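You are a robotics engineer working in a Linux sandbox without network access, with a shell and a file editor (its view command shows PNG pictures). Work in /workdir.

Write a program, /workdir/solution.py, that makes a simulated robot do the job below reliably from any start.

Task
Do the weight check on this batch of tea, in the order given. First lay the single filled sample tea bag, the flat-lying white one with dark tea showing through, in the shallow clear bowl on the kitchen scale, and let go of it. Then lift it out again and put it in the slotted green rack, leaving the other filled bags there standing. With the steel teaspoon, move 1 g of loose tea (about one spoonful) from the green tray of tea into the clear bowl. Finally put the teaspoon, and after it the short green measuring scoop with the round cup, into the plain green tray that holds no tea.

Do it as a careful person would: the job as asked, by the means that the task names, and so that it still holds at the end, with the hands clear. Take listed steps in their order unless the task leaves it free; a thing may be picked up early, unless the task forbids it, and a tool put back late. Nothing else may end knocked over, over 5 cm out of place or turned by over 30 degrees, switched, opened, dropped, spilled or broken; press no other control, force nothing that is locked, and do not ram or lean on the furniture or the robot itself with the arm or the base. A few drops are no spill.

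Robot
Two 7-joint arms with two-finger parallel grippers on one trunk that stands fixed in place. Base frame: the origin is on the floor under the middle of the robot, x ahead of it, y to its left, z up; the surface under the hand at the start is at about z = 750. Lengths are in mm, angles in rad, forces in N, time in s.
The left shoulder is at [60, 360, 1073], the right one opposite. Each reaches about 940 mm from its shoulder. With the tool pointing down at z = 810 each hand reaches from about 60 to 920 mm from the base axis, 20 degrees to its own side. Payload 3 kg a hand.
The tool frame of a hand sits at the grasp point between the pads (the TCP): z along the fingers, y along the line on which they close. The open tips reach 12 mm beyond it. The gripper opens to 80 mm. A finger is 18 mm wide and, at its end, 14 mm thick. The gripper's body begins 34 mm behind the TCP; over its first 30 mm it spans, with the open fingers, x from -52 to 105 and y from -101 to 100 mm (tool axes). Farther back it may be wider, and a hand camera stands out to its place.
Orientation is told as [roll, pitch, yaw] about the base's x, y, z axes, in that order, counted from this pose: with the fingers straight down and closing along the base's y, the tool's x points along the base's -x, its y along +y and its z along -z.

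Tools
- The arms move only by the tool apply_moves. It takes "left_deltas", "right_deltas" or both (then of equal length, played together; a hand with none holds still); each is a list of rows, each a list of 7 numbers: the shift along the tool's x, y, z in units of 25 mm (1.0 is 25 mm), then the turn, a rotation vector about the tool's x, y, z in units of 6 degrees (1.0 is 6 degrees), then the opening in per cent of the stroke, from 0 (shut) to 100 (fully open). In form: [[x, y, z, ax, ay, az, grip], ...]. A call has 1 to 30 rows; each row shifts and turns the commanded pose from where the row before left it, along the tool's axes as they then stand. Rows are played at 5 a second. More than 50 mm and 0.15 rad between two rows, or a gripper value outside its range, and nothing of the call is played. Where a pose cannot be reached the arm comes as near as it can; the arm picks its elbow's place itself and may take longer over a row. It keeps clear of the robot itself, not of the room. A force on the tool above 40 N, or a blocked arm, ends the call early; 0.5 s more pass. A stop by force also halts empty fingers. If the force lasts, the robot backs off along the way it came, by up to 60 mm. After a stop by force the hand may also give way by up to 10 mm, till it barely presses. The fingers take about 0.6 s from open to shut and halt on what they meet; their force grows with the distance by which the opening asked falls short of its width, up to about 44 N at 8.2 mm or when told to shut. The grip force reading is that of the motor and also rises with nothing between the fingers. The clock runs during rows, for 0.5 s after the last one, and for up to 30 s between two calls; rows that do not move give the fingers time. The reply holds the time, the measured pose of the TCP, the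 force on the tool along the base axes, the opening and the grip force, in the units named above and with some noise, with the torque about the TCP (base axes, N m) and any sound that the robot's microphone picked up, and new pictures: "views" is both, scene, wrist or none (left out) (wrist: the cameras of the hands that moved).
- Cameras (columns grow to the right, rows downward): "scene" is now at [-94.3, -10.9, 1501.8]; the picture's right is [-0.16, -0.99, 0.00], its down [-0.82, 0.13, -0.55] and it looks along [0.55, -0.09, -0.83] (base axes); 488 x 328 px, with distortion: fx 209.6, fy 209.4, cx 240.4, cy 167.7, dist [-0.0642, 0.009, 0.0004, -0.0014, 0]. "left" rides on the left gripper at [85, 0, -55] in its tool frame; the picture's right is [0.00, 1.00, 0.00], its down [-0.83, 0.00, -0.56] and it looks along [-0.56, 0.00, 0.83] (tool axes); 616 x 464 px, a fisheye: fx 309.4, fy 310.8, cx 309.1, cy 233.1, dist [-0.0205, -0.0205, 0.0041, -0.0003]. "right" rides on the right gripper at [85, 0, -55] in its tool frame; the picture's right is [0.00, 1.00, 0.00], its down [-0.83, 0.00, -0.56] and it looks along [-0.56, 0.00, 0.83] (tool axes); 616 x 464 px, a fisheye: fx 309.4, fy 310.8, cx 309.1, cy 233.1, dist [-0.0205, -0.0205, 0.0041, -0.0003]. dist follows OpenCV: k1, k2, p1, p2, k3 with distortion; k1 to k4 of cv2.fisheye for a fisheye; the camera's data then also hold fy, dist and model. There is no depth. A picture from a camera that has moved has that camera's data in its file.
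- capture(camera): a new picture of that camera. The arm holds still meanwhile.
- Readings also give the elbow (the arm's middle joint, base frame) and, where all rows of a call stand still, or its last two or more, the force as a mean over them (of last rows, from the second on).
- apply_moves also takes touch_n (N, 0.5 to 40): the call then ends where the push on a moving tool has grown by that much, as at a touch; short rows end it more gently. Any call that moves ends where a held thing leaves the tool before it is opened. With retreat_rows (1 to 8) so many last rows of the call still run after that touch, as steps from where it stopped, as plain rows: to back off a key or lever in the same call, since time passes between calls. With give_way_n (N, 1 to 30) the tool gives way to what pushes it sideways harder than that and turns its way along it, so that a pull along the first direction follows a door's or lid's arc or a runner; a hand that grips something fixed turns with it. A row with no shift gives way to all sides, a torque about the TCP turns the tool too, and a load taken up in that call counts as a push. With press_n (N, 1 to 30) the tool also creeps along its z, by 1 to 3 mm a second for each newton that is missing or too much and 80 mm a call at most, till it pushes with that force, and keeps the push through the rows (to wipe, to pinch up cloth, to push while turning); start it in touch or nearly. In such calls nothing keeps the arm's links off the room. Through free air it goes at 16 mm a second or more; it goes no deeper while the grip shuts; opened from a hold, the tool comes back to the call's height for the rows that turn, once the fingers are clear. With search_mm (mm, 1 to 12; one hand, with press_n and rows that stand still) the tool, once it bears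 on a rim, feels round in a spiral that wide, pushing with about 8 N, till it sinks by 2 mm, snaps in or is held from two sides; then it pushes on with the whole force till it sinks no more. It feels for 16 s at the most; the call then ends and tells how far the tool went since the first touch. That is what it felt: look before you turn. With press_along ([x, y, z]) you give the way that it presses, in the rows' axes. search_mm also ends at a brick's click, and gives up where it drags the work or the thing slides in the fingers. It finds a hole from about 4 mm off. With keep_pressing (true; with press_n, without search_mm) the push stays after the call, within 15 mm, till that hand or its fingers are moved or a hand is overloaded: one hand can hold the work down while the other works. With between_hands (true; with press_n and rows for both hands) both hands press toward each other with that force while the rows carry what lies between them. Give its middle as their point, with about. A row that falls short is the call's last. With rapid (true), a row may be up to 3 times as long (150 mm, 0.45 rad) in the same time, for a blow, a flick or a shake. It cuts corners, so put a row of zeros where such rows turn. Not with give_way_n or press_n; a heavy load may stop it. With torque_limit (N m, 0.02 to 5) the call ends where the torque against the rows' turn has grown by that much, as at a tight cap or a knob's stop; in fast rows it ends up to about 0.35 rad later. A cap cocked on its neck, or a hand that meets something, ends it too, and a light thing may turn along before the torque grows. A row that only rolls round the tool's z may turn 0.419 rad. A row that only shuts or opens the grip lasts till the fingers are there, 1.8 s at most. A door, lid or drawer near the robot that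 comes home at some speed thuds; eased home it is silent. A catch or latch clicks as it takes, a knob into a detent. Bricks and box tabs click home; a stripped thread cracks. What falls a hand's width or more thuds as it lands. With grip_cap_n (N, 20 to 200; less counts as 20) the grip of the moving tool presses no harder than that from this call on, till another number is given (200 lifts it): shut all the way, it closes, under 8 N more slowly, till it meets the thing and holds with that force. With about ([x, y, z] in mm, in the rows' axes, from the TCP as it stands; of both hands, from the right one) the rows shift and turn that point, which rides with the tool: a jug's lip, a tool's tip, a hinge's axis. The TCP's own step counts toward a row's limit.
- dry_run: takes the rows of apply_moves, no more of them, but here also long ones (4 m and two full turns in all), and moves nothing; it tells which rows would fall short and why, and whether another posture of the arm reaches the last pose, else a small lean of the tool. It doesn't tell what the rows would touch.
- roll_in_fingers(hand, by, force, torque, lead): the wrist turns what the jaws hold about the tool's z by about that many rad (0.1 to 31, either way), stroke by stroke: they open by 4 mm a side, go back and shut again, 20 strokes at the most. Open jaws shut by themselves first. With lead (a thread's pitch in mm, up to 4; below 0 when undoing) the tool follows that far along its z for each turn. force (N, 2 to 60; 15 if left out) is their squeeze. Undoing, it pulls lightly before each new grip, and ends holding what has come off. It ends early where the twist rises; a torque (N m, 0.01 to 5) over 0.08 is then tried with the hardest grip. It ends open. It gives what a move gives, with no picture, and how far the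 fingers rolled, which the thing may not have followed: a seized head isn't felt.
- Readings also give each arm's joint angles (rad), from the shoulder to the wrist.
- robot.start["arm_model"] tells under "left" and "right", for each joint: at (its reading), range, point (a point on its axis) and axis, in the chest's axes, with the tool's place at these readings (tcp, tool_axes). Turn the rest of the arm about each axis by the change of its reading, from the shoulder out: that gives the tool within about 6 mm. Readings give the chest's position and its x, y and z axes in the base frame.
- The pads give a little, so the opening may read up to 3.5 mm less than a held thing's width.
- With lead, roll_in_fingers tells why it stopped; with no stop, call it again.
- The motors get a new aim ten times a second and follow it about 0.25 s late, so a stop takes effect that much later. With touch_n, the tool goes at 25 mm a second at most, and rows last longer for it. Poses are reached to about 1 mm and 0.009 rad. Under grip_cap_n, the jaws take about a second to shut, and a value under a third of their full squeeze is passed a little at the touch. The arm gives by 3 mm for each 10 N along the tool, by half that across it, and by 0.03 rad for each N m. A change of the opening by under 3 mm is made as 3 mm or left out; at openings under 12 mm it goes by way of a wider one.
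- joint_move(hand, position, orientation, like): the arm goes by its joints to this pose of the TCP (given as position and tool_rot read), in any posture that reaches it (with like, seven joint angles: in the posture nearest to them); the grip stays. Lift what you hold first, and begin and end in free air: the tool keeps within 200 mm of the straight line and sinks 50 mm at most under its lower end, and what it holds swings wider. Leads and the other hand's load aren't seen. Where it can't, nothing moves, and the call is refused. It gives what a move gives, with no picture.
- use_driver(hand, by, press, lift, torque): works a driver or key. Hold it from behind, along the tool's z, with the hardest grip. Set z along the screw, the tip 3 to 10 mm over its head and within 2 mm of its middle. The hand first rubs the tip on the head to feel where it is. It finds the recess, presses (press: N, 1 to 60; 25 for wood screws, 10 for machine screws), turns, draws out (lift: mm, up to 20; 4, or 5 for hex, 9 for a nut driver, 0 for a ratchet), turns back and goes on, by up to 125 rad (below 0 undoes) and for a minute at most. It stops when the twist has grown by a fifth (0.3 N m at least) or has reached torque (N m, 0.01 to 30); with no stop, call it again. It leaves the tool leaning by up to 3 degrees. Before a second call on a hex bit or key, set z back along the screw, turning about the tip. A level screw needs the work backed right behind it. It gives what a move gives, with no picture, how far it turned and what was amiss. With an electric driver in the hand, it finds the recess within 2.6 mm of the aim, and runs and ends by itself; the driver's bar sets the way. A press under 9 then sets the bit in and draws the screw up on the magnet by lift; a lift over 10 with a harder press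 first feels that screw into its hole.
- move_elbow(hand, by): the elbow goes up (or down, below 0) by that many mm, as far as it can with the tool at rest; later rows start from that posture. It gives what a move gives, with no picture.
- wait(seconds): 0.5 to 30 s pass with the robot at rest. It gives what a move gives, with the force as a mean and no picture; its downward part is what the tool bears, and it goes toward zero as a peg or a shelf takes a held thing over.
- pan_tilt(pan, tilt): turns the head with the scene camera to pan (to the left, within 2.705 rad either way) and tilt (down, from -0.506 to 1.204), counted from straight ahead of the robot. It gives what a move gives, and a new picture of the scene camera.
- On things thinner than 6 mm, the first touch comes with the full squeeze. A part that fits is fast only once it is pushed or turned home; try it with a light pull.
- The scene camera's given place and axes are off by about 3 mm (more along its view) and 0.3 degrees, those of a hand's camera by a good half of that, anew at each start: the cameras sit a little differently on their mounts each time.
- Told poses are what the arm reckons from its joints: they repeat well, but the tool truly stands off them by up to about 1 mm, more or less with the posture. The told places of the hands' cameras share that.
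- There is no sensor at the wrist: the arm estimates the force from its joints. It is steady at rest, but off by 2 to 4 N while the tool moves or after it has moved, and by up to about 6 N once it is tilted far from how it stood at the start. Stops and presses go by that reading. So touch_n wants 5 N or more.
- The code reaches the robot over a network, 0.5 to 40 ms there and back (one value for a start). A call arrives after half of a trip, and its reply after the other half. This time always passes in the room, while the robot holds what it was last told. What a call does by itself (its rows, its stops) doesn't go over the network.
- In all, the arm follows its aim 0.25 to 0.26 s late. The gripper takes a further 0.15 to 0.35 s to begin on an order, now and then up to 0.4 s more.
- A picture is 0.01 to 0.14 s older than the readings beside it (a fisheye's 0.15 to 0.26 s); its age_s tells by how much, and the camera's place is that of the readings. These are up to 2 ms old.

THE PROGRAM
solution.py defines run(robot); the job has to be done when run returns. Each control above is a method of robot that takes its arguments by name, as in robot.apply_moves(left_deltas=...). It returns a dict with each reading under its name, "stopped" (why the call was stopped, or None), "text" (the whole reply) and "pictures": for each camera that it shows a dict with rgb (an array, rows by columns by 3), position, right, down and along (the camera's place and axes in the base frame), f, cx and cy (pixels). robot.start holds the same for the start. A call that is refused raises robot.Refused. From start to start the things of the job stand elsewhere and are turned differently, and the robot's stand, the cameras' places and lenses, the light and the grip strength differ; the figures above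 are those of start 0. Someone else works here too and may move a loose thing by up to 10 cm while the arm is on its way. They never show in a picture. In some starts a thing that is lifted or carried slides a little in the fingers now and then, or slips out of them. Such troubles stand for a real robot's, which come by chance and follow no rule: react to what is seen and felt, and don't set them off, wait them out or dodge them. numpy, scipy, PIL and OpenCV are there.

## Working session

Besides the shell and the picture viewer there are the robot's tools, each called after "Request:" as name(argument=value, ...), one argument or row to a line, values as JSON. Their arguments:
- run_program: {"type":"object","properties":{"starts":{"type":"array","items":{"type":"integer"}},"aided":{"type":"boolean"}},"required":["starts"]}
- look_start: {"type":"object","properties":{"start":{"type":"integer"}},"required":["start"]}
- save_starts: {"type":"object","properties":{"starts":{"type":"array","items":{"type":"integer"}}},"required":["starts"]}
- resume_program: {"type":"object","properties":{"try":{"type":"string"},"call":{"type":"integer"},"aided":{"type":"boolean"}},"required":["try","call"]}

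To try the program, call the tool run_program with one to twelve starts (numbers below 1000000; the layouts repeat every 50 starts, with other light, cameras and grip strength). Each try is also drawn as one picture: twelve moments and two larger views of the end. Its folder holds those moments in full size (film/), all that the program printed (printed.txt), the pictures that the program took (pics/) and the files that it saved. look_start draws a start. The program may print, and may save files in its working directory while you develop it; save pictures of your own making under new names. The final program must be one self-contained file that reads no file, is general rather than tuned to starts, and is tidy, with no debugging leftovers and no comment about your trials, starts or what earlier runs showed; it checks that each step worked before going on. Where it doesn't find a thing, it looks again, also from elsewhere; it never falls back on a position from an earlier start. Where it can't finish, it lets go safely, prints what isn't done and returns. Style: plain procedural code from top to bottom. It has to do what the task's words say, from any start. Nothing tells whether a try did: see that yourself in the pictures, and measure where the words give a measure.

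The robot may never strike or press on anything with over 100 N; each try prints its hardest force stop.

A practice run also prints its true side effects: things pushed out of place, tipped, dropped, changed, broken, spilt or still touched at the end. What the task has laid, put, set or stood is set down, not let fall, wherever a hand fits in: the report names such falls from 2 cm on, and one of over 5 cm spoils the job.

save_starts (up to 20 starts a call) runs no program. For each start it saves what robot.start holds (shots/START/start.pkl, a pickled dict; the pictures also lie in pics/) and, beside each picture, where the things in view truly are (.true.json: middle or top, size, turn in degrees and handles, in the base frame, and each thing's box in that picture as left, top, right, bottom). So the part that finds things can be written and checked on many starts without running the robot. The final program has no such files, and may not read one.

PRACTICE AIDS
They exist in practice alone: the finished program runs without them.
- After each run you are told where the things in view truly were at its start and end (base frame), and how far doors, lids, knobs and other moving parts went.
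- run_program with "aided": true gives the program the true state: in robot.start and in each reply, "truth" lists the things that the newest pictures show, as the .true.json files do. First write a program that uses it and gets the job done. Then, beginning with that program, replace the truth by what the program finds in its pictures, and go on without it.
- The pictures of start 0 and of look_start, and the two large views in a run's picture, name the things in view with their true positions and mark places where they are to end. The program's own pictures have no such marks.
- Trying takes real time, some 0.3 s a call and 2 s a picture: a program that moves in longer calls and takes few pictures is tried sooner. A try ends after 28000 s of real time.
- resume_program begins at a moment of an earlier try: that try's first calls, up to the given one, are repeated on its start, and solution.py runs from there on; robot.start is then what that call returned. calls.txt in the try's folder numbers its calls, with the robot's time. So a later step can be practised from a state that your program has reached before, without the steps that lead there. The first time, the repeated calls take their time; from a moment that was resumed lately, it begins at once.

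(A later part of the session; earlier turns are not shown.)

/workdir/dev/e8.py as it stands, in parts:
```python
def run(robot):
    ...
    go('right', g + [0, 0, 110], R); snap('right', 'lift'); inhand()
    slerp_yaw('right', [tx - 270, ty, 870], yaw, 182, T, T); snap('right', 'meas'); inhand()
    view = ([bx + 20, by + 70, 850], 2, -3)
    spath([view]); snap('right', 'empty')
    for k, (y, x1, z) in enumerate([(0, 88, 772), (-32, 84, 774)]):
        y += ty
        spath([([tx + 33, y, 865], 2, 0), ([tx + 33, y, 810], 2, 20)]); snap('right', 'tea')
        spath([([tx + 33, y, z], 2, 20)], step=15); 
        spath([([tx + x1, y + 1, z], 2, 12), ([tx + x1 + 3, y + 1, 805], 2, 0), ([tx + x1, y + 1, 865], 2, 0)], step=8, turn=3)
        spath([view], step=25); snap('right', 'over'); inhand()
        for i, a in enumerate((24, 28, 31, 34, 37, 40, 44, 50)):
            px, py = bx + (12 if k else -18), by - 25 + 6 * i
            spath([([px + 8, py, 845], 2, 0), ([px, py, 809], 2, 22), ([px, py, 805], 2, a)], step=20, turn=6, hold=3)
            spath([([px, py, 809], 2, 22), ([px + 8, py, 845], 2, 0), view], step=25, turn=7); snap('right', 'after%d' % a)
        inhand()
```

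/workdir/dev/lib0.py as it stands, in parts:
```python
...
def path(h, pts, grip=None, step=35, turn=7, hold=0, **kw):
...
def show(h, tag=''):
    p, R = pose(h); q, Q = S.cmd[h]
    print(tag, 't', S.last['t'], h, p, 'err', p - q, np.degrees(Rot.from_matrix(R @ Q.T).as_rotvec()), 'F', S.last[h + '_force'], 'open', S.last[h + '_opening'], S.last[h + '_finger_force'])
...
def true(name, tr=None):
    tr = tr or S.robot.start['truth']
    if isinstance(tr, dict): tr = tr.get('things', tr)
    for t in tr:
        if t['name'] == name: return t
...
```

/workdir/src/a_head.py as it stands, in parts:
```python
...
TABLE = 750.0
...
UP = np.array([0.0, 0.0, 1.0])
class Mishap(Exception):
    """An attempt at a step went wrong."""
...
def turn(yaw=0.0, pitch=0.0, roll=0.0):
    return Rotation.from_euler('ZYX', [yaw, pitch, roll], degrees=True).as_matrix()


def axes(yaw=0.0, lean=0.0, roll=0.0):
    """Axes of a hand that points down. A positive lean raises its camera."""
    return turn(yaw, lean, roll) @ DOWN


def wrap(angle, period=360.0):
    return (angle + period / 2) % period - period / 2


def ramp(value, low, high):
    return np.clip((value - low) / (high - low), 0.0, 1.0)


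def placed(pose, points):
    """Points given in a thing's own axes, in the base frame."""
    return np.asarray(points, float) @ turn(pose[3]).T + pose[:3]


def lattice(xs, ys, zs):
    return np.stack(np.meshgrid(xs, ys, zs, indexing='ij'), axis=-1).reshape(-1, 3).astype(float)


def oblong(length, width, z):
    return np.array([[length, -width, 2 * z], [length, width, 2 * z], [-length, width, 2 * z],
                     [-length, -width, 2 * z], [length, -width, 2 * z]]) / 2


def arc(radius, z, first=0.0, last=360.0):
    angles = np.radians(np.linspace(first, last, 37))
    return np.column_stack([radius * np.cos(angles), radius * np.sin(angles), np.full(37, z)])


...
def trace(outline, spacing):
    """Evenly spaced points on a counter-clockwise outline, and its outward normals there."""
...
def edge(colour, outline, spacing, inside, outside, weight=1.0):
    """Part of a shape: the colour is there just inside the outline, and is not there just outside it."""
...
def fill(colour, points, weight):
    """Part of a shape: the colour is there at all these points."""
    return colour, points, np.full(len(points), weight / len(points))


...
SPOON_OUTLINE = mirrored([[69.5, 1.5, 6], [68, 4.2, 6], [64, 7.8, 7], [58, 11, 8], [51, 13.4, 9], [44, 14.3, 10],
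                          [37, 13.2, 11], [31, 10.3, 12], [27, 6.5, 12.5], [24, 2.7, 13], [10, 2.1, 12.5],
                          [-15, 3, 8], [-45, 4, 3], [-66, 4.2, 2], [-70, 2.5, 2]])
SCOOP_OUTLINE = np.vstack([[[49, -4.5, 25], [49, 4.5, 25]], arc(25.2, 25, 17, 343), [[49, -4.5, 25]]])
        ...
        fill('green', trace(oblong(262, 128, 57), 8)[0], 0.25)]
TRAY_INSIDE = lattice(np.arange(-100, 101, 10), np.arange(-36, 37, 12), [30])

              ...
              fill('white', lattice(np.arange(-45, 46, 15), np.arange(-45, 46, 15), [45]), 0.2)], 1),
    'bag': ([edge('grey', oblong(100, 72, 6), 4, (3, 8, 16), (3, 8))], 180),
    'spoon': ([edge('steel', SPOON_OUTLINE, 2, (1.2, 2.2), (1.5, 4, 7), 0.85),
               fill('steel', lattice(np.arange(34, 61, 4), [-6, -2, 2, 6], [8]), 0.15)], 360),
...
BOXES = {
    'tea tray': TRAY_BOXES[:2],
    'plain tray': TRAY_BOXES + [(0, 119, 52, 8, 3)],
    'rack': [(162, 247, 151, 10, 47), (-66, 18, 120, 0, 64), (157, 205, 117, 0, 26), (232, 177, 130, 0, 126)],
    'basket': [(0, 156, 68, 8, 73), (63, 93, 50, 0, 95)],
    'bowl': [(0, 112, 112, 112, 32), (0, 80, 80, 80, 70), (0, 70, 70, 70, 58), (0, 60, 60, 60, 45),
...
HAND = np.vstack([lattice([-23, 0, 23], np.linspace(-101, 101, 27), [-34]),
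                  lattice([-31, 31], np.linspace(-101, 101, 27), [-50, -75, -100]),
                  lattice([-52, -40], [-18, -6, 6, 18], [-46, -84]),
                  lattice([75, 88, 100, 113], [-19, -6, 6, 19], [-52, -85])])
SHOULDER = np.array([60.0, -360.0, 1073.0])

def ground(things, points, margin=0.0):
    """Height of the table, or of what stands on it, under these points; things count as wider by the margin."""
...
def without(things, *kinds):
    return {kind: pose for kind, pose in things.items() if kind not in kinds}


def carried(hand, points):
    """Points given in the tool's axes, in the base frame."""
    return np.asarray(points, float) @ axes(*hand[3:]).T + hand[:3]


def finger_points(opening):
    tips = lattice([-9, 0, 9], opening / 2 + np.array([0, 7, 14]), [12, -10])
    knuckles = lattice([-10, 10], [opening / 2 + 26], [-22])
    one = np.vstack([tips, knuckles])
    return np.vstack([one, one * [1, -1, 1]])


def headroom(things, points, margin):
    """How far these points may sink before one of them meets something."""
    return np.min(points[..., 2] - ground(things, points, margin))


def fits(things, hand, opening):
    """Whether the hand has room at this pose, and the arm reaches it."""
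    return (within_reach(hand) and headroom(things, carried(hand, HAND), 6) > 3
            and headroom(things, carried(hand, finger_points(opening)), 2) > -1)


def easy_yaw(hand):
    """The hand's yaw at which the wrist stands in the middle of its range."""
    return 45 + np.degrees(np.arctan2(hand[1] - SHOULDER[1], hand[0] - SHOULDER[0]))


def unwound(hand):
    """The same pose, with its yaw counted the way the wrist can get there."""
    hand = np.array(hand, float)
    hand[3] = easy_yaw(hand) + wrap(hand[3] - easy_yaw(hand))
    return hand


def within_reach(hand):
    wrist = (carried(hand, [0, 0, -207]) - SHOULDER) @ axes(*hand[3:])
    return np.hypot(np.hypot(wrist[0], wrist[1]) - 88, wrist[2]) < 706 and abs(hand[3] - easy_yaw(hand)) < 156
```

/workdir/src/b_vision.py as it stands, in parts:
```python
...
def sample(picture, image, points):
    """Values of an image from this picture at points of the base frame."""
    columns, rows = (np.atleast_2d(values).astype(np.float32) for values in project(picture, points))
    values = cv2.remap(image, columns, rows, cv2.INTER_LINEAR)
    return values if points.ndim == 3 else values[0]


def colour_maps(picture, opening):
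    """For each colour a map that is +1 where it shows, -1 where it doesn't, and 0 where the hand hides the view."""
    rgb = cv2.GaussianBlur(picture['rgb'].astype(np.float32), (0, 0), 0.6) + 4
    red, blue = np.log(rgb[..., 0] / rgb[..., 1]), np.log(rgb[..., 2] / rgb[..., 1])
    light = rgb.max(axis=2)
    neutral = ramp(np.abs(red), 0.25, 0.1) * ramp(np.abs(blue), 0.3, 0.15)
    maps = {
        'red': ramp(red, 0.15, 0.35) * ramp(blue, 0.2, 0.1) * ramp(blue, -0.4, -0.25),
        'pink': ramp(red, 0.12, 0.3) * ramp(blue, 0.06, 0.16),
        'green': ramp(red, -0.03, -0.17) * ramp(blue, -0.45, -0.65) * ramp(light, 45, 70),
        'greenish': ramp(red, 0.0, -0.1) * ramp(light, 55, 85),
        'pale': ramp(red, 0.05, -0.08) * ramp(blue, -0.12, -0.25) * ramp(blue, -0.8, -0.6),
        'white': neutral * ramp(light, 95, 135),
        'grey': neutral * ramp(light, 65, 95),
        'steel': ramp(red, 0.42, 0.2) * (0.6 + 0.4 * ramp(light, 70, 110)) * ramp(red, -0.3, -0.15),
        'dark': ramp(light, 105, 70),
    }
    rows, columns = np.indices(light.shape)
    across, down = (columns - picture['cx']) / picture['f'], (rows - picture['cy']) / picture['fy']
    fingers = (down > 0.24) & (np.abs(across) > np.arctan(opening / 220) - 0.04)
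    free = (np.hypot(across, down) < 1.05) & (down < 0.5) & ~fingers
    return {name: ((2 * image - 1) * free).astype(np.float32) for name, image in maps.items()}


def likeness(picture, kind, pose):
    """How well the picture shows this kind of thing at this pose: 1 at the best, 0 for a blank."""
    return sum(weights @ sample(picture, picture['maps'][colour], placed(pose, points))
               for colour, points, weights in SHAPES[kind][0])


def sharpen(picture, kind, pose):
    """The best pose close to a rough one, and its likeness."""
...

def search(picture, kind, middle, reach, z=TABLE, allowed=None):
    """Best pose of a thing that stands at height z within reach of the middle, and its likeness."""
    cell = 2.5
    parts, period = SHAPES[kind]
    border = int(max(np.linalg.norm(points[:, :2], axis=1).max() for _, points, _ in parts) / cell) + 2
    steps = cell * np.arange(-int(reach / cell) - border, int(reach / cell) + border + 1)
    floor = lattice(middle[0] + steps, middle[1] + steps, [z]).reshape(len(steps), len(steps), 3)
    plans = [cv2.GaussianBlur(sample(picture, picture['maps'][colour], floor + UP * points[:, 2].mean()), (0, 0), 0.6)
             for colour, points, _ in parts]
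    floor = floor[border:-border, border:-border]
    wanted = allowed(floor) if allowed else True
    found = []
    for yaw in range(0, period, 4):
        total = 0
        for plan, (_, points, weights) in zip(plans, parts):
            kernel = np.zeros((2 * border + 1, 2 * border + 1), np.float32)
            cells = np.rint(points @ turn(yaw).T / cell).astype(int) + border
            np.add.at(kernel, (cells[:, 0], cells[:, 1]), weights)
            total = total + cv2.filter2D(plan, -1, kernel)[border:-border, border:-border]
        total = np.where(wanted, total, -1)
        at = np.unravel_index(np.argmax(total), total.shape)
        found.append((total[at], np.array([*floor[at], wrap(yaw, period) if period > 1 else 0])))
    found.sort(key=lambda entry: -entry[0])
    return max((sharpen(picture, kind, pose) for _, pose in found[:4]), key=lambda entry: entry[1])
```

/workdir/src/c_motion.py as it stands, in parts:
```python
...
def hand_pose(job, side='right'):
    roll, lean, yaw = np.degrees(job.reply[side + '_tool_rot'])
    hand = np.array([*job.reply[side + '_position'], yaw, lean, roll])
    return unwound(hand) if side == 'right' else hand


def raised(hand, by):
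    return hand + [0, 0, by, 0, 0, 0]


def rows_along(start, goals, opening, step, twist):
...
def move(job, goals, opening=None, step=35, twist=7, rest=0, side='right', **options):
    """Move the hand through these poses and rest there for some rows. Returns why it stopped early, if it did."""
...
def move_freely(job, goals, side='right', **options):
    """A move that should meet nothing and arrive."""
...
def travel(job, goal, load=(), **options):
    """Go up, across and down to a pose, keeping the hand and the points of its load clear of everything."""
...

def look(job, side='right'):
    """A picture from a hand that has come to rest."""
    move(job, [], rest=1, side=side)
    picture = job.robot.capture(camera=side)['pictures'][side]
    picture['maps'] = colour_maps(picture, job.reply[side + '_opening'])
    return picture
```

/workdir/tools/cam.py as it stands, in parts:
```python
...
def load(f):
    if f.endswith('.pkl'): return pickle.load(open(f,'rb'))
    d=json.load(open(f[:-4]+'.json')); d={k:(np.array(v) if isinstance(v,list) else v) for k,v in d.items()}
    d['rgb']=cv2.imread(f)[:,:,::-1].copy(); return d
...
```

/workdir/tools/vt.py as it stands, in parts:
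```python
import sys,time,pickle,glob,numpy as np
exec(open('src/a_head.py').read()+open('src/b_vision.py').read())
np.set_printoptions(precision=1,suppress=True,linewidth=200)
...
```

```bash
cd /workdir && python3 - <<'EOF'
s=open('src/a_head.py').read()
s=s.replace("""    'spoon': ([edge('steel'""","""    'bag in bowl': ([edge('dim', oblong(42, 64, 14) + [25, 0, 0], 4, (4, 9, 15), (5, 10))], 360),
    'spoon': ([edge('steel'""")
s=s.replace("""    'bag': ([edge('grey', oblong(100, 72, 6), 4, (3, 8, 16), (3, 8))], 180),""","""    'bag': ([edge('grey', oblong(100, 72, 6), 4, (3, 8, 16), (3, 8), 0.95),
             fill('dim', STAIN, 0.05), fill('dim', STAIN * [-1, 1, 1], -0.05)], 360),""")
s=s.replace("""TRAY_INSIDE =""","""STAIN = lattice([15, 25, 35], [-20, -10, 0, 10, 20], [12])
TRAY_INSIDE =""")
s=s.replace("and abs(hand[3] - easy_yaw(hand)) < 156","and abs(hand[3] - easy_yaw(hand)) < 181")
s=s.replace("SHOULDER = np","CAMERA = np.array([85.0, 0.0, -55.0])\nSHOULDER = np")
open('src/a_head.py','w').write(s)
s=open('src/b_vision.py').read()
s=s.replace("""        'dark': ramp(light, 105, 70),
""","""        'dark': ramp(light, 105, 70),
        'dim': ramp(np.abs(red), 0.3, 0.15) * 3 * np.log(230 / np.clip(light, 90, 230)),
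""")
s=s.replace('''def search(picture, kind, middle, reach, z=TABLE, allowed=None):
    """Best pose of a thing that stands at height z within reach of the middle, and its likeness."""''','''def search(picture, kind, middle, reach, supports):
    """Best pose within reach of the middle for a thing on the table or in one of the supports, and its likeness."""''')
s=s.replace("""    floor = lattice(middle[0] + steps, middle[1] + steps, [z]).reshape(len(steps), len(steps), 3)
""","""    floor = lattice(middle[0] + steps, middle[1] + steps, [0]).reshape(len(steps), len(steps), 3)
    floor[..., 2] = ground(supports, floor)
""")
s=s.replace("""    wanted = allowed(floor) if allowed else True
""","")
s=s.replace("np.where(wanted, total, -1)","np.where(floor[..., 2] < TABLE + 50, total, -1)")
open('src/b_vision.py','w').write(s)
s=open('src/c_motion.py').read()
s=s[:s.index('def look(job')]+'''def reachable(job, goal):
    rows = rows_along(hand_pose(job), [raised(goal, 80), goal], job.opening['right'], 150, 30)
    return 'fall short' not in job.robot.dry_run(right_deltas=rows)['text']


def cheapest(job, options):
    """Of (cost, hand pose, ...) options, the one with the least cost that the arm can take."""
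    for option in sorted(options, key=lambda option: option[0])[:25]:
        if reachable(job, option[1]):
            return option
    return None


def shifted_camera(picture, shift):
    return {**picture, 'position': picture['position'] + shift @ [picture['right'], picture['down'], picture['along']]}


def look(job):
    """A picture from the right hand, once it has come to rest."""
    move(job, [], rest=1)
    picture = job.robot.capture(camera='right')['pictures']['right']
    picture['maps'] = colour_maps(picture, job.reply['right_opening'])
    return shifted_camera(picture, job.camera_shift)
'''
open('src/c_motion.py','w').write(s)
EOF
cat > src/d_find.py <<'EOF'


# ---------------------------------------------------------------- finding the things

CONTAINERS = ('tea tray', 'plain tray', 'rack', 'basket', 'bowl')
LOOSE = ('bag', 'spoon', 'scoop')
LEAST_LIKENESS = {'tea tray': 0.55, 'plain tray': 0.6, 'rack': 0.7, 'basket': 0.33, 'bowl': 0.6,
                  'bag': 0.68, 'bag in bowl': 0.45, 'spoon': 0.6, 'scoop': 0.75}
VIEW_HEIGHT = {'tea tray': 320, 'plain tray': 320, 'rack': 280, 'basket': 340, 'bowl': 250,
               'bag': 200, 'spoon': 200, 'scoop': 190}
OVERVIEWS = np.array([[560, -380, 1030, 0, 20, 0], [690, -350, 1030, 0, 10, 0], [690, -30, 1030, 0, 8, 0],
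                      [560, -50, 1030, 0, 20, 0], [500, 130, 1030, 0, 12, 0]], float)
OTHER_OVERVIEWS = np.array([[480, 60, 960, 0, 15, 0], [620, 60, 990, 0, 0, 0], [660, -160, 980, 0, 10, 0],
                            [480, -180, 960, 0, 15, 0], [640, -450, 990, 0, 10, 0], [480, -450, 960, 0, 15, 0]], float)


def spot(job, picture, kind, middle, reach):
    """Pose of a thing in a picture, and by how much its likeness is above the least that counts."""
    supports = without(job.things, *LOOSE) if kind in LOOSE else {}
    pose, score = search(picture, kind, middle, reach, supports)
    found = [(pose, score - LEAST_LIKENESS[kind])]
    if kind == 'bag' and 'bowl' in supports and np.linalg.norm(supports['bowl'][:2] - middle[:2]) < reach:
        pose, score = search(picture, 'bag in bowl', supports['bowl'], 18, supports)
        found.append((pose, score - LEAST_LIKENESS['bag in bowl']))
    return max(found, key=lambda entry: entry[1])


def survey(job, kinds):
    """Look over the table for these things, from a second round of places if any of them doesn't show."""
    for overviews in (OVERVIEWS, OTHER_OVERVIEWS):
        pictures = []
        for hand in overviews:
            travel(job, hand)
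            pictures.append(look(job))
        missing = []
        for kind in kinds:
            pose, surplus = max((spot(job, picture, kind, picture['position'] + [40, 0, 0], 260) for picture in pictures),
                                key=lambda entry: entry[1])
            if surplus > 0:
                job.things[kind] = pose
            else:
                missing.append(kind)
        kinds = missing
        if not kinds:
            return
    raise Mishap('the ' + ' and the '.join(kinds) + ' cannot be found')


def hand_with_camera_at(place, yaw, lean):
    return np.array([*(place - axes(yaw, lean) @ CAMERA), yaw, lean, 0])


def viewpoint(pose, height):
    """A pose within reach from which the camera sees a thing from as straight above as it can."""
    for lean in range(15, -30, -5):
        hand = hand_with_camera_at(pose[:3] + [-height * np.tan(np.radians(22 - lean)), 0, height], 0, lean)
        if within_reach(hand):
            break
    return hand


def locate(job, kind):
    """Measure a thing from close above. If it isn't where it was, search the table for it."""
    for _ in range(4):
        if kind not in job.things:
            survey(job, [kind])
        before = job.things[kind]
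        travel(job, viewpoint(before, VIEW_HEIGHT[kind]), opening=80)
        picture = look(job)
        pose, surplus = spot(job, picture, kind, before, 130)
        if surplus <= 0:
            del job.things[kind]
            continue
        job.things[kind] = pose
        if np.linalg.norm(pose[:2] - before[:2]) < 45:
            return picture
    raise Mishap(f'the {kind} cannot be made out')


def follow(job, picture, kind):
    """Check on a container in passing. Returns whether it has been moved."""
    before = job.things[kind]
    pose, score = search(picture, kind, before, 110, {})
    moved = score > max(likeness(picture, kind, before) + 0.25, 0.45) and np.linalg.norm(pose[:2] - before[:2]) > 10
    if moved:
        job.things[kind] = pose
    return moved


def calibrate_camera(job):
    """Find how the camera sits on its mount: seen from two sides, the bowl has to show at one and the same place."""
    bowl = job.things['bowl']
    pictures = []
    for yaw in (-90, 90):
        travel(job, hand_with_camera_at(bowl[:3] + UP * 235, yaw, 22))
        pictures.append(look(job))

    def misfit(guess):
        pose = bowl + [*guess[3:], 0, 0]
        return -sum(likeness(shifted_camera(picture, guess[:3]), 'bowl', pose) for picture in pictures) / 2

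    best = minimize(misfit, np.zeros(5), method='Powell', bounds=[(-12, 12)] * 5, options={'xtol': 0.05, 'ftol': 1e-5})
    if -best.fun > LEAST_LIKENESS['bowl']:
        job.camera_shift = job.camera_shift + best.x[:3]
        job.things['bowl'] = bowl + [*best.x[3:], 0, 0]


def lies_in(job, kind, place):
    x, y, _ = (job.things[kind][:3] - job.things[place][:3]) @ turn(job.things[place][3])
    middle, length, width, _, _ = BOXES[place][2]
    return abs(x - middle) < length and abs(y) < width and job.things[kind][2] < TABLE + 46
EOF
cat > src/e_handle.py <<'EOF'


# ---------------------------------------------------------------- picking up and setting down

def grips(offsets, spins, leans, rolls, opening, cap):
    """Ways to hold a thing, the better ones first in each list. Offset and spin are the hand's, in the thing's axes."""
    return [SimpleNamespace(offset=np.array(offset, float), spin=spin, lean=lean, roll=roll, opening=opening, cap=cap,
                            cost=2 * offsets.index(offset) + 0.25 * abs(lean - leans[0]) + 0.8 * abs(roll))
            for offset, spin, lean, roll in itertools.product(offsets, spins, leans, rolls)]


BAG_PINCHES = [(12, 0, 17), (0, 0, 17), (22, 0, 17), (30, 0, 17), (30, 8, 17), (30, -8, 17)]
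BAG_GRIPS = grips(BAG_PINCHES, range(0, 360, 15), (0, -10, 10), (0,), 42, 20)
BAG_GRIPS_FOR_RACK = grips(BAG_PINCHES, (90, -90), (-10, 0, -15), (0,), 42, 20)
SPOON_GRIP = grips([(-15, 0, 16)], (180,), (20,), (0,), 30, 200)
SPOON_NECK_GRIPS = [grip for roll, height in ((0, 14), (10, 17), (15, 18), (20, 19.5))
                    for grip in grips([(11, 0, height)], (0, 180), (0, -10, 10), {roll, -roll}, 20, 200)]
SCOOP_GRIPS = grips([(0, 0, 27)], [*range(-45, 46, 15), *range(135, 226, 15)], (0, -10, 10, -20, 20),
                    (0, 5, -5, 10, -10, 15, -15), 68, 20)

# The openings that show that a thing is held, and the points of it that would touch down first.
HELD_OPENING = {'bag': (0.7, 12), 'spoon': (2, 12), 'scoop': (40, 56)}
UNDERSIDE = {
    'bag': lattice([-5, 20], [-8, 8], [-3]),
    'spoon': np.vstack([SPOON_OUTLINE - [0, 0, 2], [[35, 0, 3], [45, 0, 0], [55, 0, 0.5], [63, 0, 2]]]),
    'scoop': np.vstack([SCOOP_OUTLINE[::3] - [0, 0, 2], arc(14, 0)[::3]]),
}


def hand_for(pose, grip):
    return unwound([*placed(pose, grip.offset), pose[3] + grip.spin, grip.lean, grip.roll])


def in_tool(grip, points):
    return (np.asarray(points, float) - grip.offset) @ axes(grip.spin, grip.lean, grip.roll)


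def awkwardness(things, hand):
    """Cost of a pose for being close to other things, and for the twist of the wrist."""
    twist = abs(hand[3] - easy_yaw(hand))
    return max(0, 18 - headroom(things, carried(hand, HAND), 14)) * 0.5 + twist / 60 + max(0, twist - 145) / 4


def choose_grip(job, kind, choices):
    others = without(job.things, kind)
    hands = [(hand_for(job.things[kind], grip), grip) for grip in choices]
    best = cheapest(job, [(grip.cost + awkwardness(others, hand), hand, grip)
                          for hand, grip in hands if fits(others, hand, grip.opening)])
    return best and best[2]


def holding(job):
    return job.held is not None and HELD_OPENING[job.held][0] < job.reply['right_opening'] < HELD_OPENING[job.held][1]


def check_hold(job):
    if not holding(job):
        raise Mishap(f'the {job.held} is not in the fingers')


def approach(job, kind, choices):
    """Bring the open fingers over a thing, following it if it has been moved. Returns the grip."""
    for _ in range(5):
        grip = choose_grip(job, kind, choices)
        if not grip:
            raise Mishap(f'there is no room to take the {kind}')
        before = job.things[kind]
        travel(job, raised(hand_for(before, grip), 55), opening=grip.opening)
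        pose, surplus = spot(job, look(job), kind, before, 120)
        if surplus <= -0.1:
            locate(job, kind)
            continue
        job.things[kind] = pose
        if np.linalg.norm(pose[:2] - before[:2]) < 6 and abs(wrap(pose[3] - before[3])) < 8:
            return grip
    raise Mishap(f'the {kind} does not stay in place')


def pick_up(job, kind, choices):
    grip = approach(job, kind, choices)
    hand = hand_for(job.things[kind], grip)
    hand[3] = hand_pose(job)[3] + wrap(hand[3] - hand_pose(job)[3])
    move_freely(job, [raised(hand, 36)])
    deeper = {'bag': 0, 'spoon': 2, 'scoop': 0}[kind]
    touched = move(job, [raised(hand, 8)], step=5, touch_n=8) or move(job, [raised(hand, -deeper)], step=2, touch_n=6)
    if hand_pose(job)[2] > hand[2] + 6:
        raise Mishap(f'the fingers met something above the {kind}')
    if touched and kind != 'bag':
        move(job, [raised(hand_pose(job), 1.5)])
    move(job, [], opening=0, rest=1, grip_cap_n=grip.cap)
    move(job, [], rest=3)
    job.held, job.grip, job.source = kind, grip, hand_pose(job)
    job.load = in_tool(grip, UNDERSIDE[kind])
    del job.things[kind]
    check_hold(job)
    move_freely(job, [raised(hand_pose(job), 30)], step=12)
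    check_hold(job)


def carry(job, goal, **options):
    travel(job, goal, [job.load], **options)
    check_hold(job)


def pose_of_held(job, hand):
    """Where the held thing will lie if it is let go at this pose of the hand."""
    middle = carried(hand, in_tool(job.grip, [0, 0, 0]))
    return np.array([*middle[:2], ground(without(job.things, *LOOSE), middle), wrap(hand[3] - job.grip.spin)])


def choose_drop(job, place, spots, spins, leans):
    """The pose that sets the held thing down most nearly flat at one of these spots of a container."""
    container, options = job.things[place], []
    for (rank, spot_in_place), spin, lean in itertools.product(enumerate(spots), spins, leans):
        target = placed(container, [*spot_in_place, 0])
        hand = unwound([*target, container[3] + spin, lean, 0])
        hand[:2] += (target - carried(hand, in_tool(job.grip, [0, 0, 0])))[:2]
        hand[2] += 1 - headroom(job.things, carried(hand, job.load), 2)
        if fits(job.things, hand, release_opening(job)):
            height = carried(hand, job.load)[:, 2].mean()
            options.append((2 * height + rank + awkwardness(job.things, hand), hand))
    best = cheapest(job, options)
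    if not best:
        raise Mishap(f'there is no room for the {job.held} in the {place}')
    return best[1]


def release_opening(job):
    return {'bag': 44, 'spoon': 18, 'scoop': 59}[job.held]


def set_down(job, hand):
    """Lower the held thing from above this pose, let go of it and draw back."""
    carry(job, raised(hand, 14))
    stopped = move(job, [hand], step=2.5, touch_n=6)
    if holding(job) and hand_pose(job)[2] > hand[2] + 11:
        raise Mishap(stopped)
    job.things[job.held] = pose_of_held(job, hand_pose(job))
    move(job, [], opening=release_opening(job), rest=3)
    job.held = None
    move_freely(job, [raised(hand_pose(job), 45)], step=12)


def put_in(job, place, spots, spins, leans):
    """Set the held thing down in a container, and see that it lies there."""
    kind = job.held
    for _ in range(3):
        hand = choose_drop(job, place, spots, spins, leans)
        carry(job, raised(hand, 70))
        if not follow(job, look(job), place):
            break
    set_down(job, hand)
    locate(job, kind)
    if not lies_in(job, kind, place):
        raise Mishap(f'the {kind} is not in the {place}')


def recover(job):
    """After a mishap: note where a lost thing will have fallen, and get the hand clear."""
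    move(job, [], rest=2)
    if job.held and not holding(job):
        job.things[job.held] = pose_of_held(job, hand_pose(job))
        job.held = None
        move(job, [], opening=job.grip.opening, rest=3)
    if hand_pose(job)[2] < TABLE + 120:
        move(job, [raised(hand_pose(job), 40)], step=15)
EOF
cat > src/f_steps.py <<'EOF'


# ---------------------------------------------------------------- the tea bag

def lay_bag_in_bowl(job):
    if not job.held:
        locate(job, 'bag')
        if lies_in(job, 'bag', 'bowl'):
            return
        pick_up(job, 'bag', BAG_GRIPS)
    put_in(job, 'bowl', [(0, 0)], range(-45, 136, 15), (job.grip.lean,))


def put_bag_in_rack(job):
    """The bag is laid crosswise on the strip of floor in front of the standing bags."""
    if not job.held:
        locate(job, 'rack')
        locate(job, 'bag')
        if lies_in(job, 'bag', 'rack'):
            return
        pick_up(job, 'bag', BAG_GRIPS_FOR_RACK)
    put_in(job, 'rack', [(0, -45), (0, -20), (0, 0)], (0,), (-10, -15, -20, -25))


# ---------------------------------------------------------------- the teaspoon

SPOON_TIP = np.array([70.0, 0.0, 10.5])


def shift_spoon(job, picture):
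    """Take the spoon by its neck and lay it where the hand has room for the proper grip."""
    table = cv2.morphologyEx(picture['maps']['red'], cv2.MORPH_CLOSE, np.ones((55, 55)))
    pick_up(job, 'spoon', SPOON_NECK_GRIPS)
    start, footprint = pose_of_held(job, job.source), trace(oblong(150, 44, 0), 8)[0]
    steps = [np.array([x, y, 0, yaw]) for x, y, yaw in lattice(range(-120, 121, 15), range(-150, 151, 30), range(-90, 91, 15))]
    for step in sorted(steps, key=lambda step: np.hypot(step[0], step[1]) + 0.4 * abs(step[3])):
        pose = np.array([*(start + step)[:2], TABLE, start[3] + step[3]])
        points, hand, working = placed(pose, footprint), hand_for(pose, job.grip), hand_for(pose, SPOON_GRIP[0])
        if (sample(picture, table, points).min() > 0 and ground(job.things, points, 6).max() == TABLE
                and fits(job.things, hand, 20) and abs(hand[3] - job.source[3]) < 100
                and fits(job.things, working, 44) and headroom(job.things, carried(working, HAND), 18) > 3
                and abs(working[3] - easy_yaw(working)) < 160):
            return set_down(job, hand)
    raise Mishap('there is no free place for the spoon')


def take_spoon(job):
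    """Pick the spoon up by its handle, with the camera over its bowl."""
    picture = locate(job, 'spoon')
    if not choose_grip(job, 'spoon', SPOON_GRIP):
        shift_spoon(job, picture)
        locate(job, 'spoon')
    pick_up(job, 'spoon', SPOON_GRIP)
    job.tip, job.droop = in_tool(job.grip, SPOON_TIP), 0.0


def spoon_hand(job, tip, yaw, tilt):
    """The hand's pose that has the spoon's tip at this place, the spoon pointing along yaw and tilted tip down."""
    angles = [yaw + 180, job.grip.lean + job.droop - tilt, 0]
    return unwound([*(tip - axes(*angles) @ job.tip), *angles])


def measure_spoon(job):
    """See over the bare table how far the empty spoon has slid and drooped in the fingers."""
    tray = job.things['tea tray']
    _, rim, weights = edge('red', SPOON_OUTLINE[np.r_[-11:0, 0:10]], 1, (0.5, 1.2, 2), (0.5, 1.2, 2))

    def slipped(slip, points):
        slide, droop, aside = slip
        pivot = job.grip.offset - [0, 0, 8]
        return in_tool(job.grip, (points + [slide, aside, 0] - pivot) @ turn(0, droop).T + pivot)

    for aside in (0, 70, -50):
        carry(job, spoon_hand(job, placed(tray, [-190, aside, 85]), tray[3], 0))
        picture, hand = look(job), hand_pose(job)

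        def misfit(slip):
            return weights @ sample(picture, picture['maps']['red'], carried(hand, slipped(slip, rim)))

        rough = min(lattice(range(-24, 25, 2), range(-12, 37, 4), [-1, 1]), key=misfit)
        best = minimize(misfit, rough, method='Nelder-Mead',
                        options={'initial_simplex': rough + np.vstack([np.zeros(3), np.diag([1, 2, 1])]), 'xatol': 0.1})
        if best.fun < -0.6:
            job.tip, job.droop = slipped(best.x, SPOON_TIP), best.x[1]
            job.load = slipped(best.x, UNDERSIDE['spoon'])
            return best.x
    return None


def hold_spoon(job):
    """Have the spoon sit well in the fingers; lay it down and take it anew if it doesn't."""
    for _ in range(3):
        if job.held and job.grip is not SPOON_GRIP[0]:
            set_down(job, job.source)
        if not job.held:
            take_spoon(job)
        slip = measure_spoon(job)
        if slip is not None and abs(slip[0]) < 16 and abs(slip[1]) < 16:
            return
        hand = job.source + [0, 0, 0, 0, job.droop, 0]
        set_down(job, raised(hand, max(0, 1 - headroom(job.things, carried(hand, job.load), 0))))
    raise Mishap('the spoon does not sit well in the fingers')


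# ---------------------------------------------------------------- the loose tea

# The leaves fall in small clumps. One covers about 25 square mm and weighs about 0.093 g.
CLUMP_AREA = 25.5
CLUMP_GRAMS = 0.093
WANTED_GRAMS = 1.0
CARRY_HEIGHT = 112


def weigh_by_eye(job):
    """Grams of tea in the bowl, from the area that the leaves cover. The spoon stays over the tea tray meanwhile."""
    tray, bowl = job.things['tea tray'], job.things['bowl']
    x, y, _ = (bowl[:3] - tray[:3]) @ turn(tray[3])
    carry(job, spoon_hand(job, placed(tray, [np.clip(x + 25, -80, 80), np.sign(y) * 50, CARRY_HEIGHT]), tray[3], -4), step=22)
    picture = look(job)
    follow(job, picture, 'bowl')
    bowl, _ = sharpen(picture, 'bowl', job.things['bowl'])
    steps = np.arange(-76, 76.1, 0.5)
    points = lattice(steps, steps, [0]).reshape(len(steps), len(steps), 3)
    radius = np.hypot(points[..., 0], points[..., 1])
    points[..., 2] = np.interp(radius, [45, 60, 70, 79], [37, 44, 55, 70])
    light = sample(picture, picture['rgb'].mean(axis=2).astype(np.float32), points + bowl[:3])
    blank = cv2.medianBlur(cv2.morphologyEx(light, cv2.MORPH_CLOSE, np.ones((45, 45))).astype(np.uint8), 21) + 1.0
    darkness = ramp(light / blank, 0.85, 0.4) * (radius < 72)
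    _, blobs = cv2.connectedComponents((darkness > 0.1).astype(np.uint8))
    areas = np.bincount(blobs.ravel(), darkness.ravel())[1:] / 4
    return CLUMP_GRAMS * sum(max(1, round(area / CLUMP_AREA)) for area in areas if area > 9)


def dig(job, lane, reach):
    """Push the spoon from the middle of the tray into the far heap, this far, and lift it out level."""
    tray = job.things['tea tray']

    def at(along, height, tilt):
        return spoon_hand(job, placed(tray, [along, lane, height]), tray[3], tilt)

    carry(job, at(33, CARRY_HEIGHT, 0))
    move_freely(job, [at(33, 60, 20)])
    move_freely(job, [at(33, 24, 20)], step=12)
    move_freely(job, [at(reach, 23.5, 12), at(reach + 3, 55, 0), at(reach, CARRY_HEIGHT, -4)], step=8, turn=3)
    check_hold(job)


def pour(job, place, spot_in_place, yaw, tilt, height):
    """Tilt the spoon this far with its tip low over a spot of a container, and level it again."""
    def at(tip_height, tip_tilt):
        return spoon_hand(job, placed(job.things[place], [*spot_in_place, tip_height]), yaw, tip_tilt)

    carry(job, at(CARRY_HEIGHT - 10, -4), step=22)
    move_freely(job, [at(height + 6, 18), at(height, tilt)], step=15, twist=5, rest=3)
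    move_freely(job, [at(height + 6, 18), at(CARRY_HEIGHT - 10, -4)], step=20)
    check_hold(job)


def empty_spoon(job):
    """Tip what is left on the spoon back into the tea tray."""
    tray = job.things['tea tray']
    for yaw, along in itertools.product(range(0, -181, -30), (-40, -70)):
        hand = spoon_hand(job, placed(tray, [along, 0, 56]), tray[3] + yaw, 66)
        if fits(job.things, hand, 6) and reachable(job, hand):
            return pour(job, 'tea tray', (along, 0), tray[3] + yaw, 66, 56)
    raise Mishap('the spoon cannot be tipped over the tea tray')


def dose_tea(job):
    """Spoon tea into the bowl, a little more steeply each time, till the bowl holds the wanted weight."""
    if not job.held:
        locate(job, 'tea tray')
        locate(job, 'plain tray')
    hold_spoon(job)
    enough = WANTED_GRAMS - CLUMP_GRAMS
    grams = weigh_by_eye(job)
    while grams < enough:
        if job.digs == 9:
            raise Mishap('the spoon brings up too little tea')
        lane = (0, -30, 30)[job.digs % 3]
        dig(job, lane, (82 if grams < WANTED_GRAMS / 2 else 72) - (4 if lane else 0) + 9 * (job.digs // 3))
        job.digs += 1
        tilt = 24
        for spot_in_bowl in itertools.cycle([(0, -15), (0, 15), (-20, 0), (15, 0)]):
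            pour(job, 'bowl', spot_in_bowl, job.things['tea tray'][3], tilt, 56)
            grams = weigh_by_eye(job)
            if grams >= enough or tilt >= 58:
                break
            tilt += 8 if tilt < 32 or tilt >= 50 else 4 if grams < 0.4 * WANTED_GRAMS else 2.5
        empty_spoon(job)
        hold_spoon(job)
    print(f'tea in the bowl: about {grams:.2f} g')


# ---------------------------------------------------------------- tidying up

def stow_spoon(job):
    if not job.held:
        locate(job, 'spoon')
        if lies_in(job, 'spoon', 'plain tray'):
            return
        hold_spoon(job)
    put_in(job, 'plain tray', [(x, -28) for x in range(30, -41, -10)], (180,), np.arange(-16, 21, 2) + job.droop)


def stow_scoop(job):
    if not job.held:
        locate(job, 'plain tray')
        locate(job, 'scoop')
        pick_up(job, 'scoop', SCOOP_GRIPS)
    put_in(job, 'plain tray', [(-88, 0), (-78, 0), (-68, 0)], (0, 180), job.grip.lean + np.array([0, -5, 5, -10, 10]))


# ---------------------------------------------------------------- the job

def take_stock(job):
    move_freely(job, [[400, 480, 1080, 0, 0, 0]], side='left')
    survey(job, CONTAINERS + LOOSE)
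    calibrate_camera(job)


def persist(job, step):
    """Try a step till it has worked, starting afresh from what is seen after each mishap."""
    for _ in range(6):
        try:
            step(job)
            return True
        except (Mishap, job.robot.Refused) as mishap:
            print(f'{step.__name__}: {mishap}')
            recover(job)
    return False


def finish(job):
    """Put back whatever is still held, and take the hand away."""
    try:
        if job.held:
            set_down(job, job.source)
        travel(job, [450, -300, 1030, 0, 0, 0], opening=80)
    except (Mishap, job.robot.Refused) as mishap:
        print(f'finish: {mishap}')


def run(robot):
    job = SimpleNamespace(robot=robot, reply=robot.start, opening={'left': 80, 'right': 80}, camera_shift=np.zeros(3),
                          things={}, held=None, digs=0)
    steps = [(take_stock, 'find the things'),
             (lay_bag_in_bowl, 'lay the sample bag in the bowl'),
             (put_bag_in_rack, 'put the sample bag in the rack'),
             (dose_tea, 'spoon 1 g of tea into the bowl'),
             (stow_spoon, 'put the teaspoon in the plain tray'),
             (stow_scoop, 'put the scoop in the plain tray')]
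    while steps and persist(job, steps[0][0]):
        steps.pop(0)
    finish(job)
    print('not done: ' + '; '.join(text for _, text in steps) if steps else 'done')
EOF
sed -i 's/step=8, turn=3/step=8, twist=3/' src/f_steps.py
cat > dev/dbg.py <<'EOF'


# ---- debugging wrapper (dev only)
import pickle, sys, functools
np.set_printoptions(precision=1, suppress=True, linewidth=200)
DBG = SimpleNamespace(n=0, truth=None, job=None, log=open('log.txt', 'w', buffering=1), depth=0)
NAME={'tea tray':'tea tray','plain tray':'bright green tray','rack':'slotted rack','basket':'pink basket','bowl':'weighing bowl','bag':'sample tea bag','spoon':'teaspoon','scoop':'measuring scoop'}
def log(*a):
    t = DBG.job.reply['t'] if DBG.job else 0
    print('%6.1f' % t, ' ' * DBG.depth, *a, file=DBG.log)
def truepose(k):
    for t in DBG.truth or []:
        if t['name']==NAME[k]:
            c=np.array([*t['centre'],t.get('yaw',0)],float)
            if k in('tea tray','plain tray','rack','basket','bowl'): c[3]+=90
            if k=='bag': c[3]-=90
            if k=='rack': c[0]-=163
            if k=='scoop': c[:3]=placed(c,[-11.7,0,0])
            return c, t.get('tilt')
def look(job):
    DBG.job = job
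    move(job, [], rest=1)
    r = job.robot.capture(camera='right'); picture = r['pictures']['right']
    DBG.n += 1; DBG.truth = r.get('truth')
    f = sys._getframe(1)
    picture = shifted_camera(picture, job.camera_shift)
    d = dict(picture); d['truth'] = DBG.truth; d['last'] = {k: v for k, v in job.reply.items() if k not in ('pictures', 'truth')}; d['side'] = 'right'
    d['things'] = dict(job.things); d['hand'] = hand_pose(job); d['shift'] = job.camera_shift
    pickle.dump(d, open(f'p{DBG.n:03d}_{f.f_code.co_name}.pkl', 'wb'))
    picture['maps'] = colour_maps(picture, job.reply['right_opening'])
    return picture
def fmt(v):
    if isinstance(v, SimpleNamespace): return 'job' if hasattr(v, 'robot') else 'grip(%s spin %s lean %s roll %s)' % (v.offset, v.spin, v.lean, v.roll)
    if isinstance(v, dict): return 'pic'
    if isinstance(v, (list, range)) and len(v) > 4 or isinstance(v, np.ndarray) and v.size > 6: return '..'
    if isinstance(v, float): return '%.2f' % v
    if isinstance(v, tuple): return '(' + ' '.join(fmt(x) for x in v) + ')'
    return str(v)
def traced(name, after=None):
    fn = globals()[name]
    @functools.wraps(fn)
    def w(job, *a, **k):
        DBG.job = job; DBG.depth += 1
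        try: r = fn(job, *a, **k)
        except Exception as e:
            DBG.depth -= 1; log(name, *map(fmt, a), '!!', repr(e)[:200]); raise
        DBG.depth -= 1
        extra = after(job, r, *a) if after else ''
        if extra is not None: log(name, *map(fmt, a), '->', fmt(r), extra)
        return r
    globals()[name] = w
def _spot(job, r, pic, kind, middle, reach):
    if reach > 200: return None
    t = truepose(kind)
    if not t: return 'p%d' % DBG.n
    e = r[0] - t[0]; e[3] = wrap(e[3]); return 'p%d err %s tilt %s' % (DBG.n, e[[0, 1, 3]], t[1])
def _state(job, r, *a): return 'hand %s open %.1f f %.0f elbow %s' % (hand_pose(job), job.reply['right_opening'], job.reply['right_finger_force'], np.array(job.reply['right_elbow']).round())
def _meas(job, r, *a):
    t = truepose('spoon'); h = hand_pose(job)
    if not t or r is None: return 'p%d' % DBG.n
    pivot = job.grip.offset - [0, 0, 8]
    mine = in_tool(job.grip, (np.array([r[0], r[2], 7]) - pivot) @ turn(0, r[1]).T + pivot)
    return 'p%d true-mine %s truetilt %s mytilt %.1f open %.1f' % (DBG.n, (t[0][:3] - h[:3]) @ axes(*h[3:]) - mine, t[1], 20 + r[1] - h[4], job.reply['right_opening'])
def _move(job, r, goals, *a):
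    return None if not r else 'hand %s F %s open %.1f' % (hand_pose(job), job.reply['right_force'], job.reply['right_opening'])
traced('spot', _spot); traced('move', _move); traced('follow', lambda j, r, *a: 'p%d' % DBG.n if r else None)
traced('survey', lambda j, r, *a: str({k: v.round().tolist() for k, v in j.things.items()}))
traced('calibrate_camera', lambda j, r: 'shift %s bowl err %s' % (j.camera_shift, truepose('bowl') and (j.things['bowl'] - truepose('bowl')[0])[:2]))
for n in ('pick_up', 'set_down', 'recover', 'approach'): traced(n, _state)
traced('measure_spoon', _meas); traced('weigh_by_eye', lambda j, r: 'clumps %.0f p%d' % (r / CLUMP_GRAMS, DBG.n))
for n in ('choose_grip', 'choose_drop', 'dig', 'pour', 'shift_spoon', 'persist'): traced(n)
EOF
cat > tools/build.sh <<'EOF'
#!/bin/bash
# build.sh [dbg] [extra files]
cd /workdir; cat src/[a-f]_*.py > solution.py
if [ "$1" = dbg ]; then shift; cat dev/dbg.py "$@" >> solution.py; fi
python3 -m py_compile solution.py && wc -l solution.py
EOF
chmod +x tools/build.sh; tools/build.sh dbg
cat > tools/plan.py <<'EOF'
# offline: planner feasibility on the 20 known layouts
import json,glob,sys,time
exec(''.join(open(f).read() for f in sorted(glob.glob('src/[a-f]_*.py'))))
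np.set_printoptions(precision=0,suppress=True,linewidth=200)
NAME={'tea tray':'tea tray','plain tray':'bright green tray','rack':'slotted rack','basket':'pink basket','bowl':'weighing bowl','bag':'sample tea bag','spoon':'teaspoon','scoop':'measuring scoop'}
def reachable(job,goal): return True
def layout(s):
    d={}
    for f in glob.glob(f'shots/{s}/pics/*.true.json'):
        for t in json.load(open(f))['things']: d.setdefault(t['name'],t)
    th={}
    for k,n in NAME.items():
        if n not in d: continue
        t=d[n]; c=np.array([*t['centre'][:2],750,t['yaw']],float)
        if k in CONTAINERS: c[3]+=90
        if k=='bag': c[3]-=90
        if k=='rack': c[0]-=163
        if k=='scoop': c[:3]=placed(c,[-11.7,0,0])
        th[k]=c
    if 'basket' not in th: th['basket']=th['tea tray']*[1,1,1,0]+[-55,-332,0,-1]
    return th
def G(g): return g and '%s s%d l%d r%d'%(g.offset[:2],g.spin,g.lean,g.roll)
def hold(job,k,g):
    job.held,job.grip=k,g; job.load=in_tool(g,UNDERSIDE[k]); del job.things[k]
def drop(job,*a):
    try: h=choose_drop(job,*a)
    except Mishap as e: print('   !!',e); return None
    job.things[job.held]=pose_of_held(job,h); return h
if __name__=='__main__':
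  for s in range(20):
    t0=time.time(); job=SimpleNamespace(things=layout(s),held=None)
    g=choose_grip(job,'bag',BAG_GRIPS); hold(job,'bag',g); h1=drop(job,'bowl',[(0,0)],range(-45,136,15),(g.lean,))
    g2=choose_grip(job,'bag',BAG_GRIPS_FOR_RACK); hp=hand_for(job.things['bag'],g2); hold(job,'bag',g2); h2=drop(job,'rack',[(0,-45),(0,-20),(0,0)],(0,),(-10,-15,-20,-25))
    if s<4: print(s,'bag',G(g),h1,G(g2),hp,h2)
    g=choose_grip(job,'spoon',SPOON_GRIP); n=None if g else choose_grip(job,'spoon',SPOON_NECK_GRIPS)
    w=hand_for(job.things['spoon'],SPOON_GRIP[0]); tw=w[3]-easy_yaw(w)
    hold(job,'spoon',SPOON_GRIP[0]); h3=drop(job,'plain tray',[(x,-28) for x in range(30,-41,-10)],(180,),np.arange(-16,21,2))
    c=choose_grip(job,'scoop',SCOOP_GRIPS); h4=None
    if c: hold(job,'scoop',c); h4=drop(job,'plain tray',[(-88,0),(-78,0),(-68,0)],(0,180),c.lean+np.array([0,-5,5,-10,10]))
    o=np.r_[job.things['plain tray'][:2],0,0,0,0]
    print(s,'spoon',bool(g),'twist %d'%tw,G(n),h3 if h3 is None else h3-o,'scoop',G(c),h4 if h4 is None else h4-o,'%.0fs'%(time.time()-t0))
EOF
python3 tools/plan.py
```

```text
974 solution.py
   !! there is no room for the bag in the bowlTraceback (most recent call last):
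  File "/workdir/tools/plan.py", line 33, in <module>
    g2=choose_grip(job,'bag',BAG_GRIPS_FOR_RACK); hp=hand_for(job.things['bag'],g2); hold(job,'bag',g2); h2=drop(job,'rack',[(0,-45),(0,-20),(0,0)],(0,),(-10,-15,-20,-25))
  File "<string>", line 527, in choose_grip
KeyError: 'bag'
```

```bash
cd /workdir && python3 - <<'EOF'
s=open('src/a_head.py').read()
a=s.index('def fits('); b=s.index('def easy_yaw')
s=s[:a]+'''def slack(things, hand, opening):
    """How far the hand may sink from this pose."""
    return min(headroom(things, carried(hand, HAND), 6) - 3, headroom(things, carried(hand, finger_points(opening)), 2) + 1)


def fits(things, hand, opening):
    return within_reach(hand) and slack(things, hand, opening) >= 0


'''+s[b:]
open('src/a_head.py','w').write(s)
s=open('src/e_handle.py').read()
s=s.replace('''        hand[2] += 1 - headroom(job.things, carried(hand, job.load), 2)
        if fits(job.things, hand, release_opening(job)):
''','''        hand[2] += 1 - headroom(job.things, carried(hand, job.load), 2)
        fall = max(0, -slack(job.things, hand, release_opening(job)))
        hand[2] += fall
        if fall < 12 and within_reach(hand):
''')
s=s.replace("options.append((2 * height + rank","options.append((2 * height + fall + rank")
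open('src/e_handle.py','w').write(s)
EOF
python3 tools/plan.py
```

```text
   !! there is no room for the bag in the bowlTraceback (most recent call last):
  File "/workdir/tools/plan.py", line 33, in <module>
    g2=choose_grip(job,'bag',BAG_GRIPS_FOR_RACK); hp=hand_for(job.things['bag'],g2); hold(job,'bag',g2); h2=drop(job,'rack',[(0,-45),(0,-20),(0,0)],(0,),(-10,-15,-20,-25))
  File "<string>", line 530, in choose_grip
KeyError: 'bag'
```

```bash
cd /workdir && python3 - <<'EOF'
import sys; sys.path.insert(0,'tools')
from plan import *
job=SimpleNamespace(things=layout(0),held=None)
g=choose_grip(job,'bag',BAG_GRIPS); print(G(g)); hold(job,'bag',g)
target=placed(job.things['bowl'],[0,0,0]); hand=unwound([*target,45,g.lean,0])
hand[:2]+=(target-carried(hand,in_tool(g,[0,0,0])))[:2]; print(hand)
hand[2]+=1-headroom(job.things,carried(hand,job.load),2); print(hand, slack(job.things,hand,44), within_reach(hand))
print(ground(job.things,np.array([[679+r,-264,0] for r in range(0,120,6)],float),2))
EOF
```

```text
[30.  0.] s210 l-10 r0
[ 650. -272.  750.   45.  -10.    0.]
[ 650. -272.  806.   45.  -10.    0.] -14.38052663514884 True
[785. 785. 785. 785. 785. 785. 785. 785. 795. 795. 808. 808. 820. 820. 782. 782. 782. 782. 782. 750.]
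```

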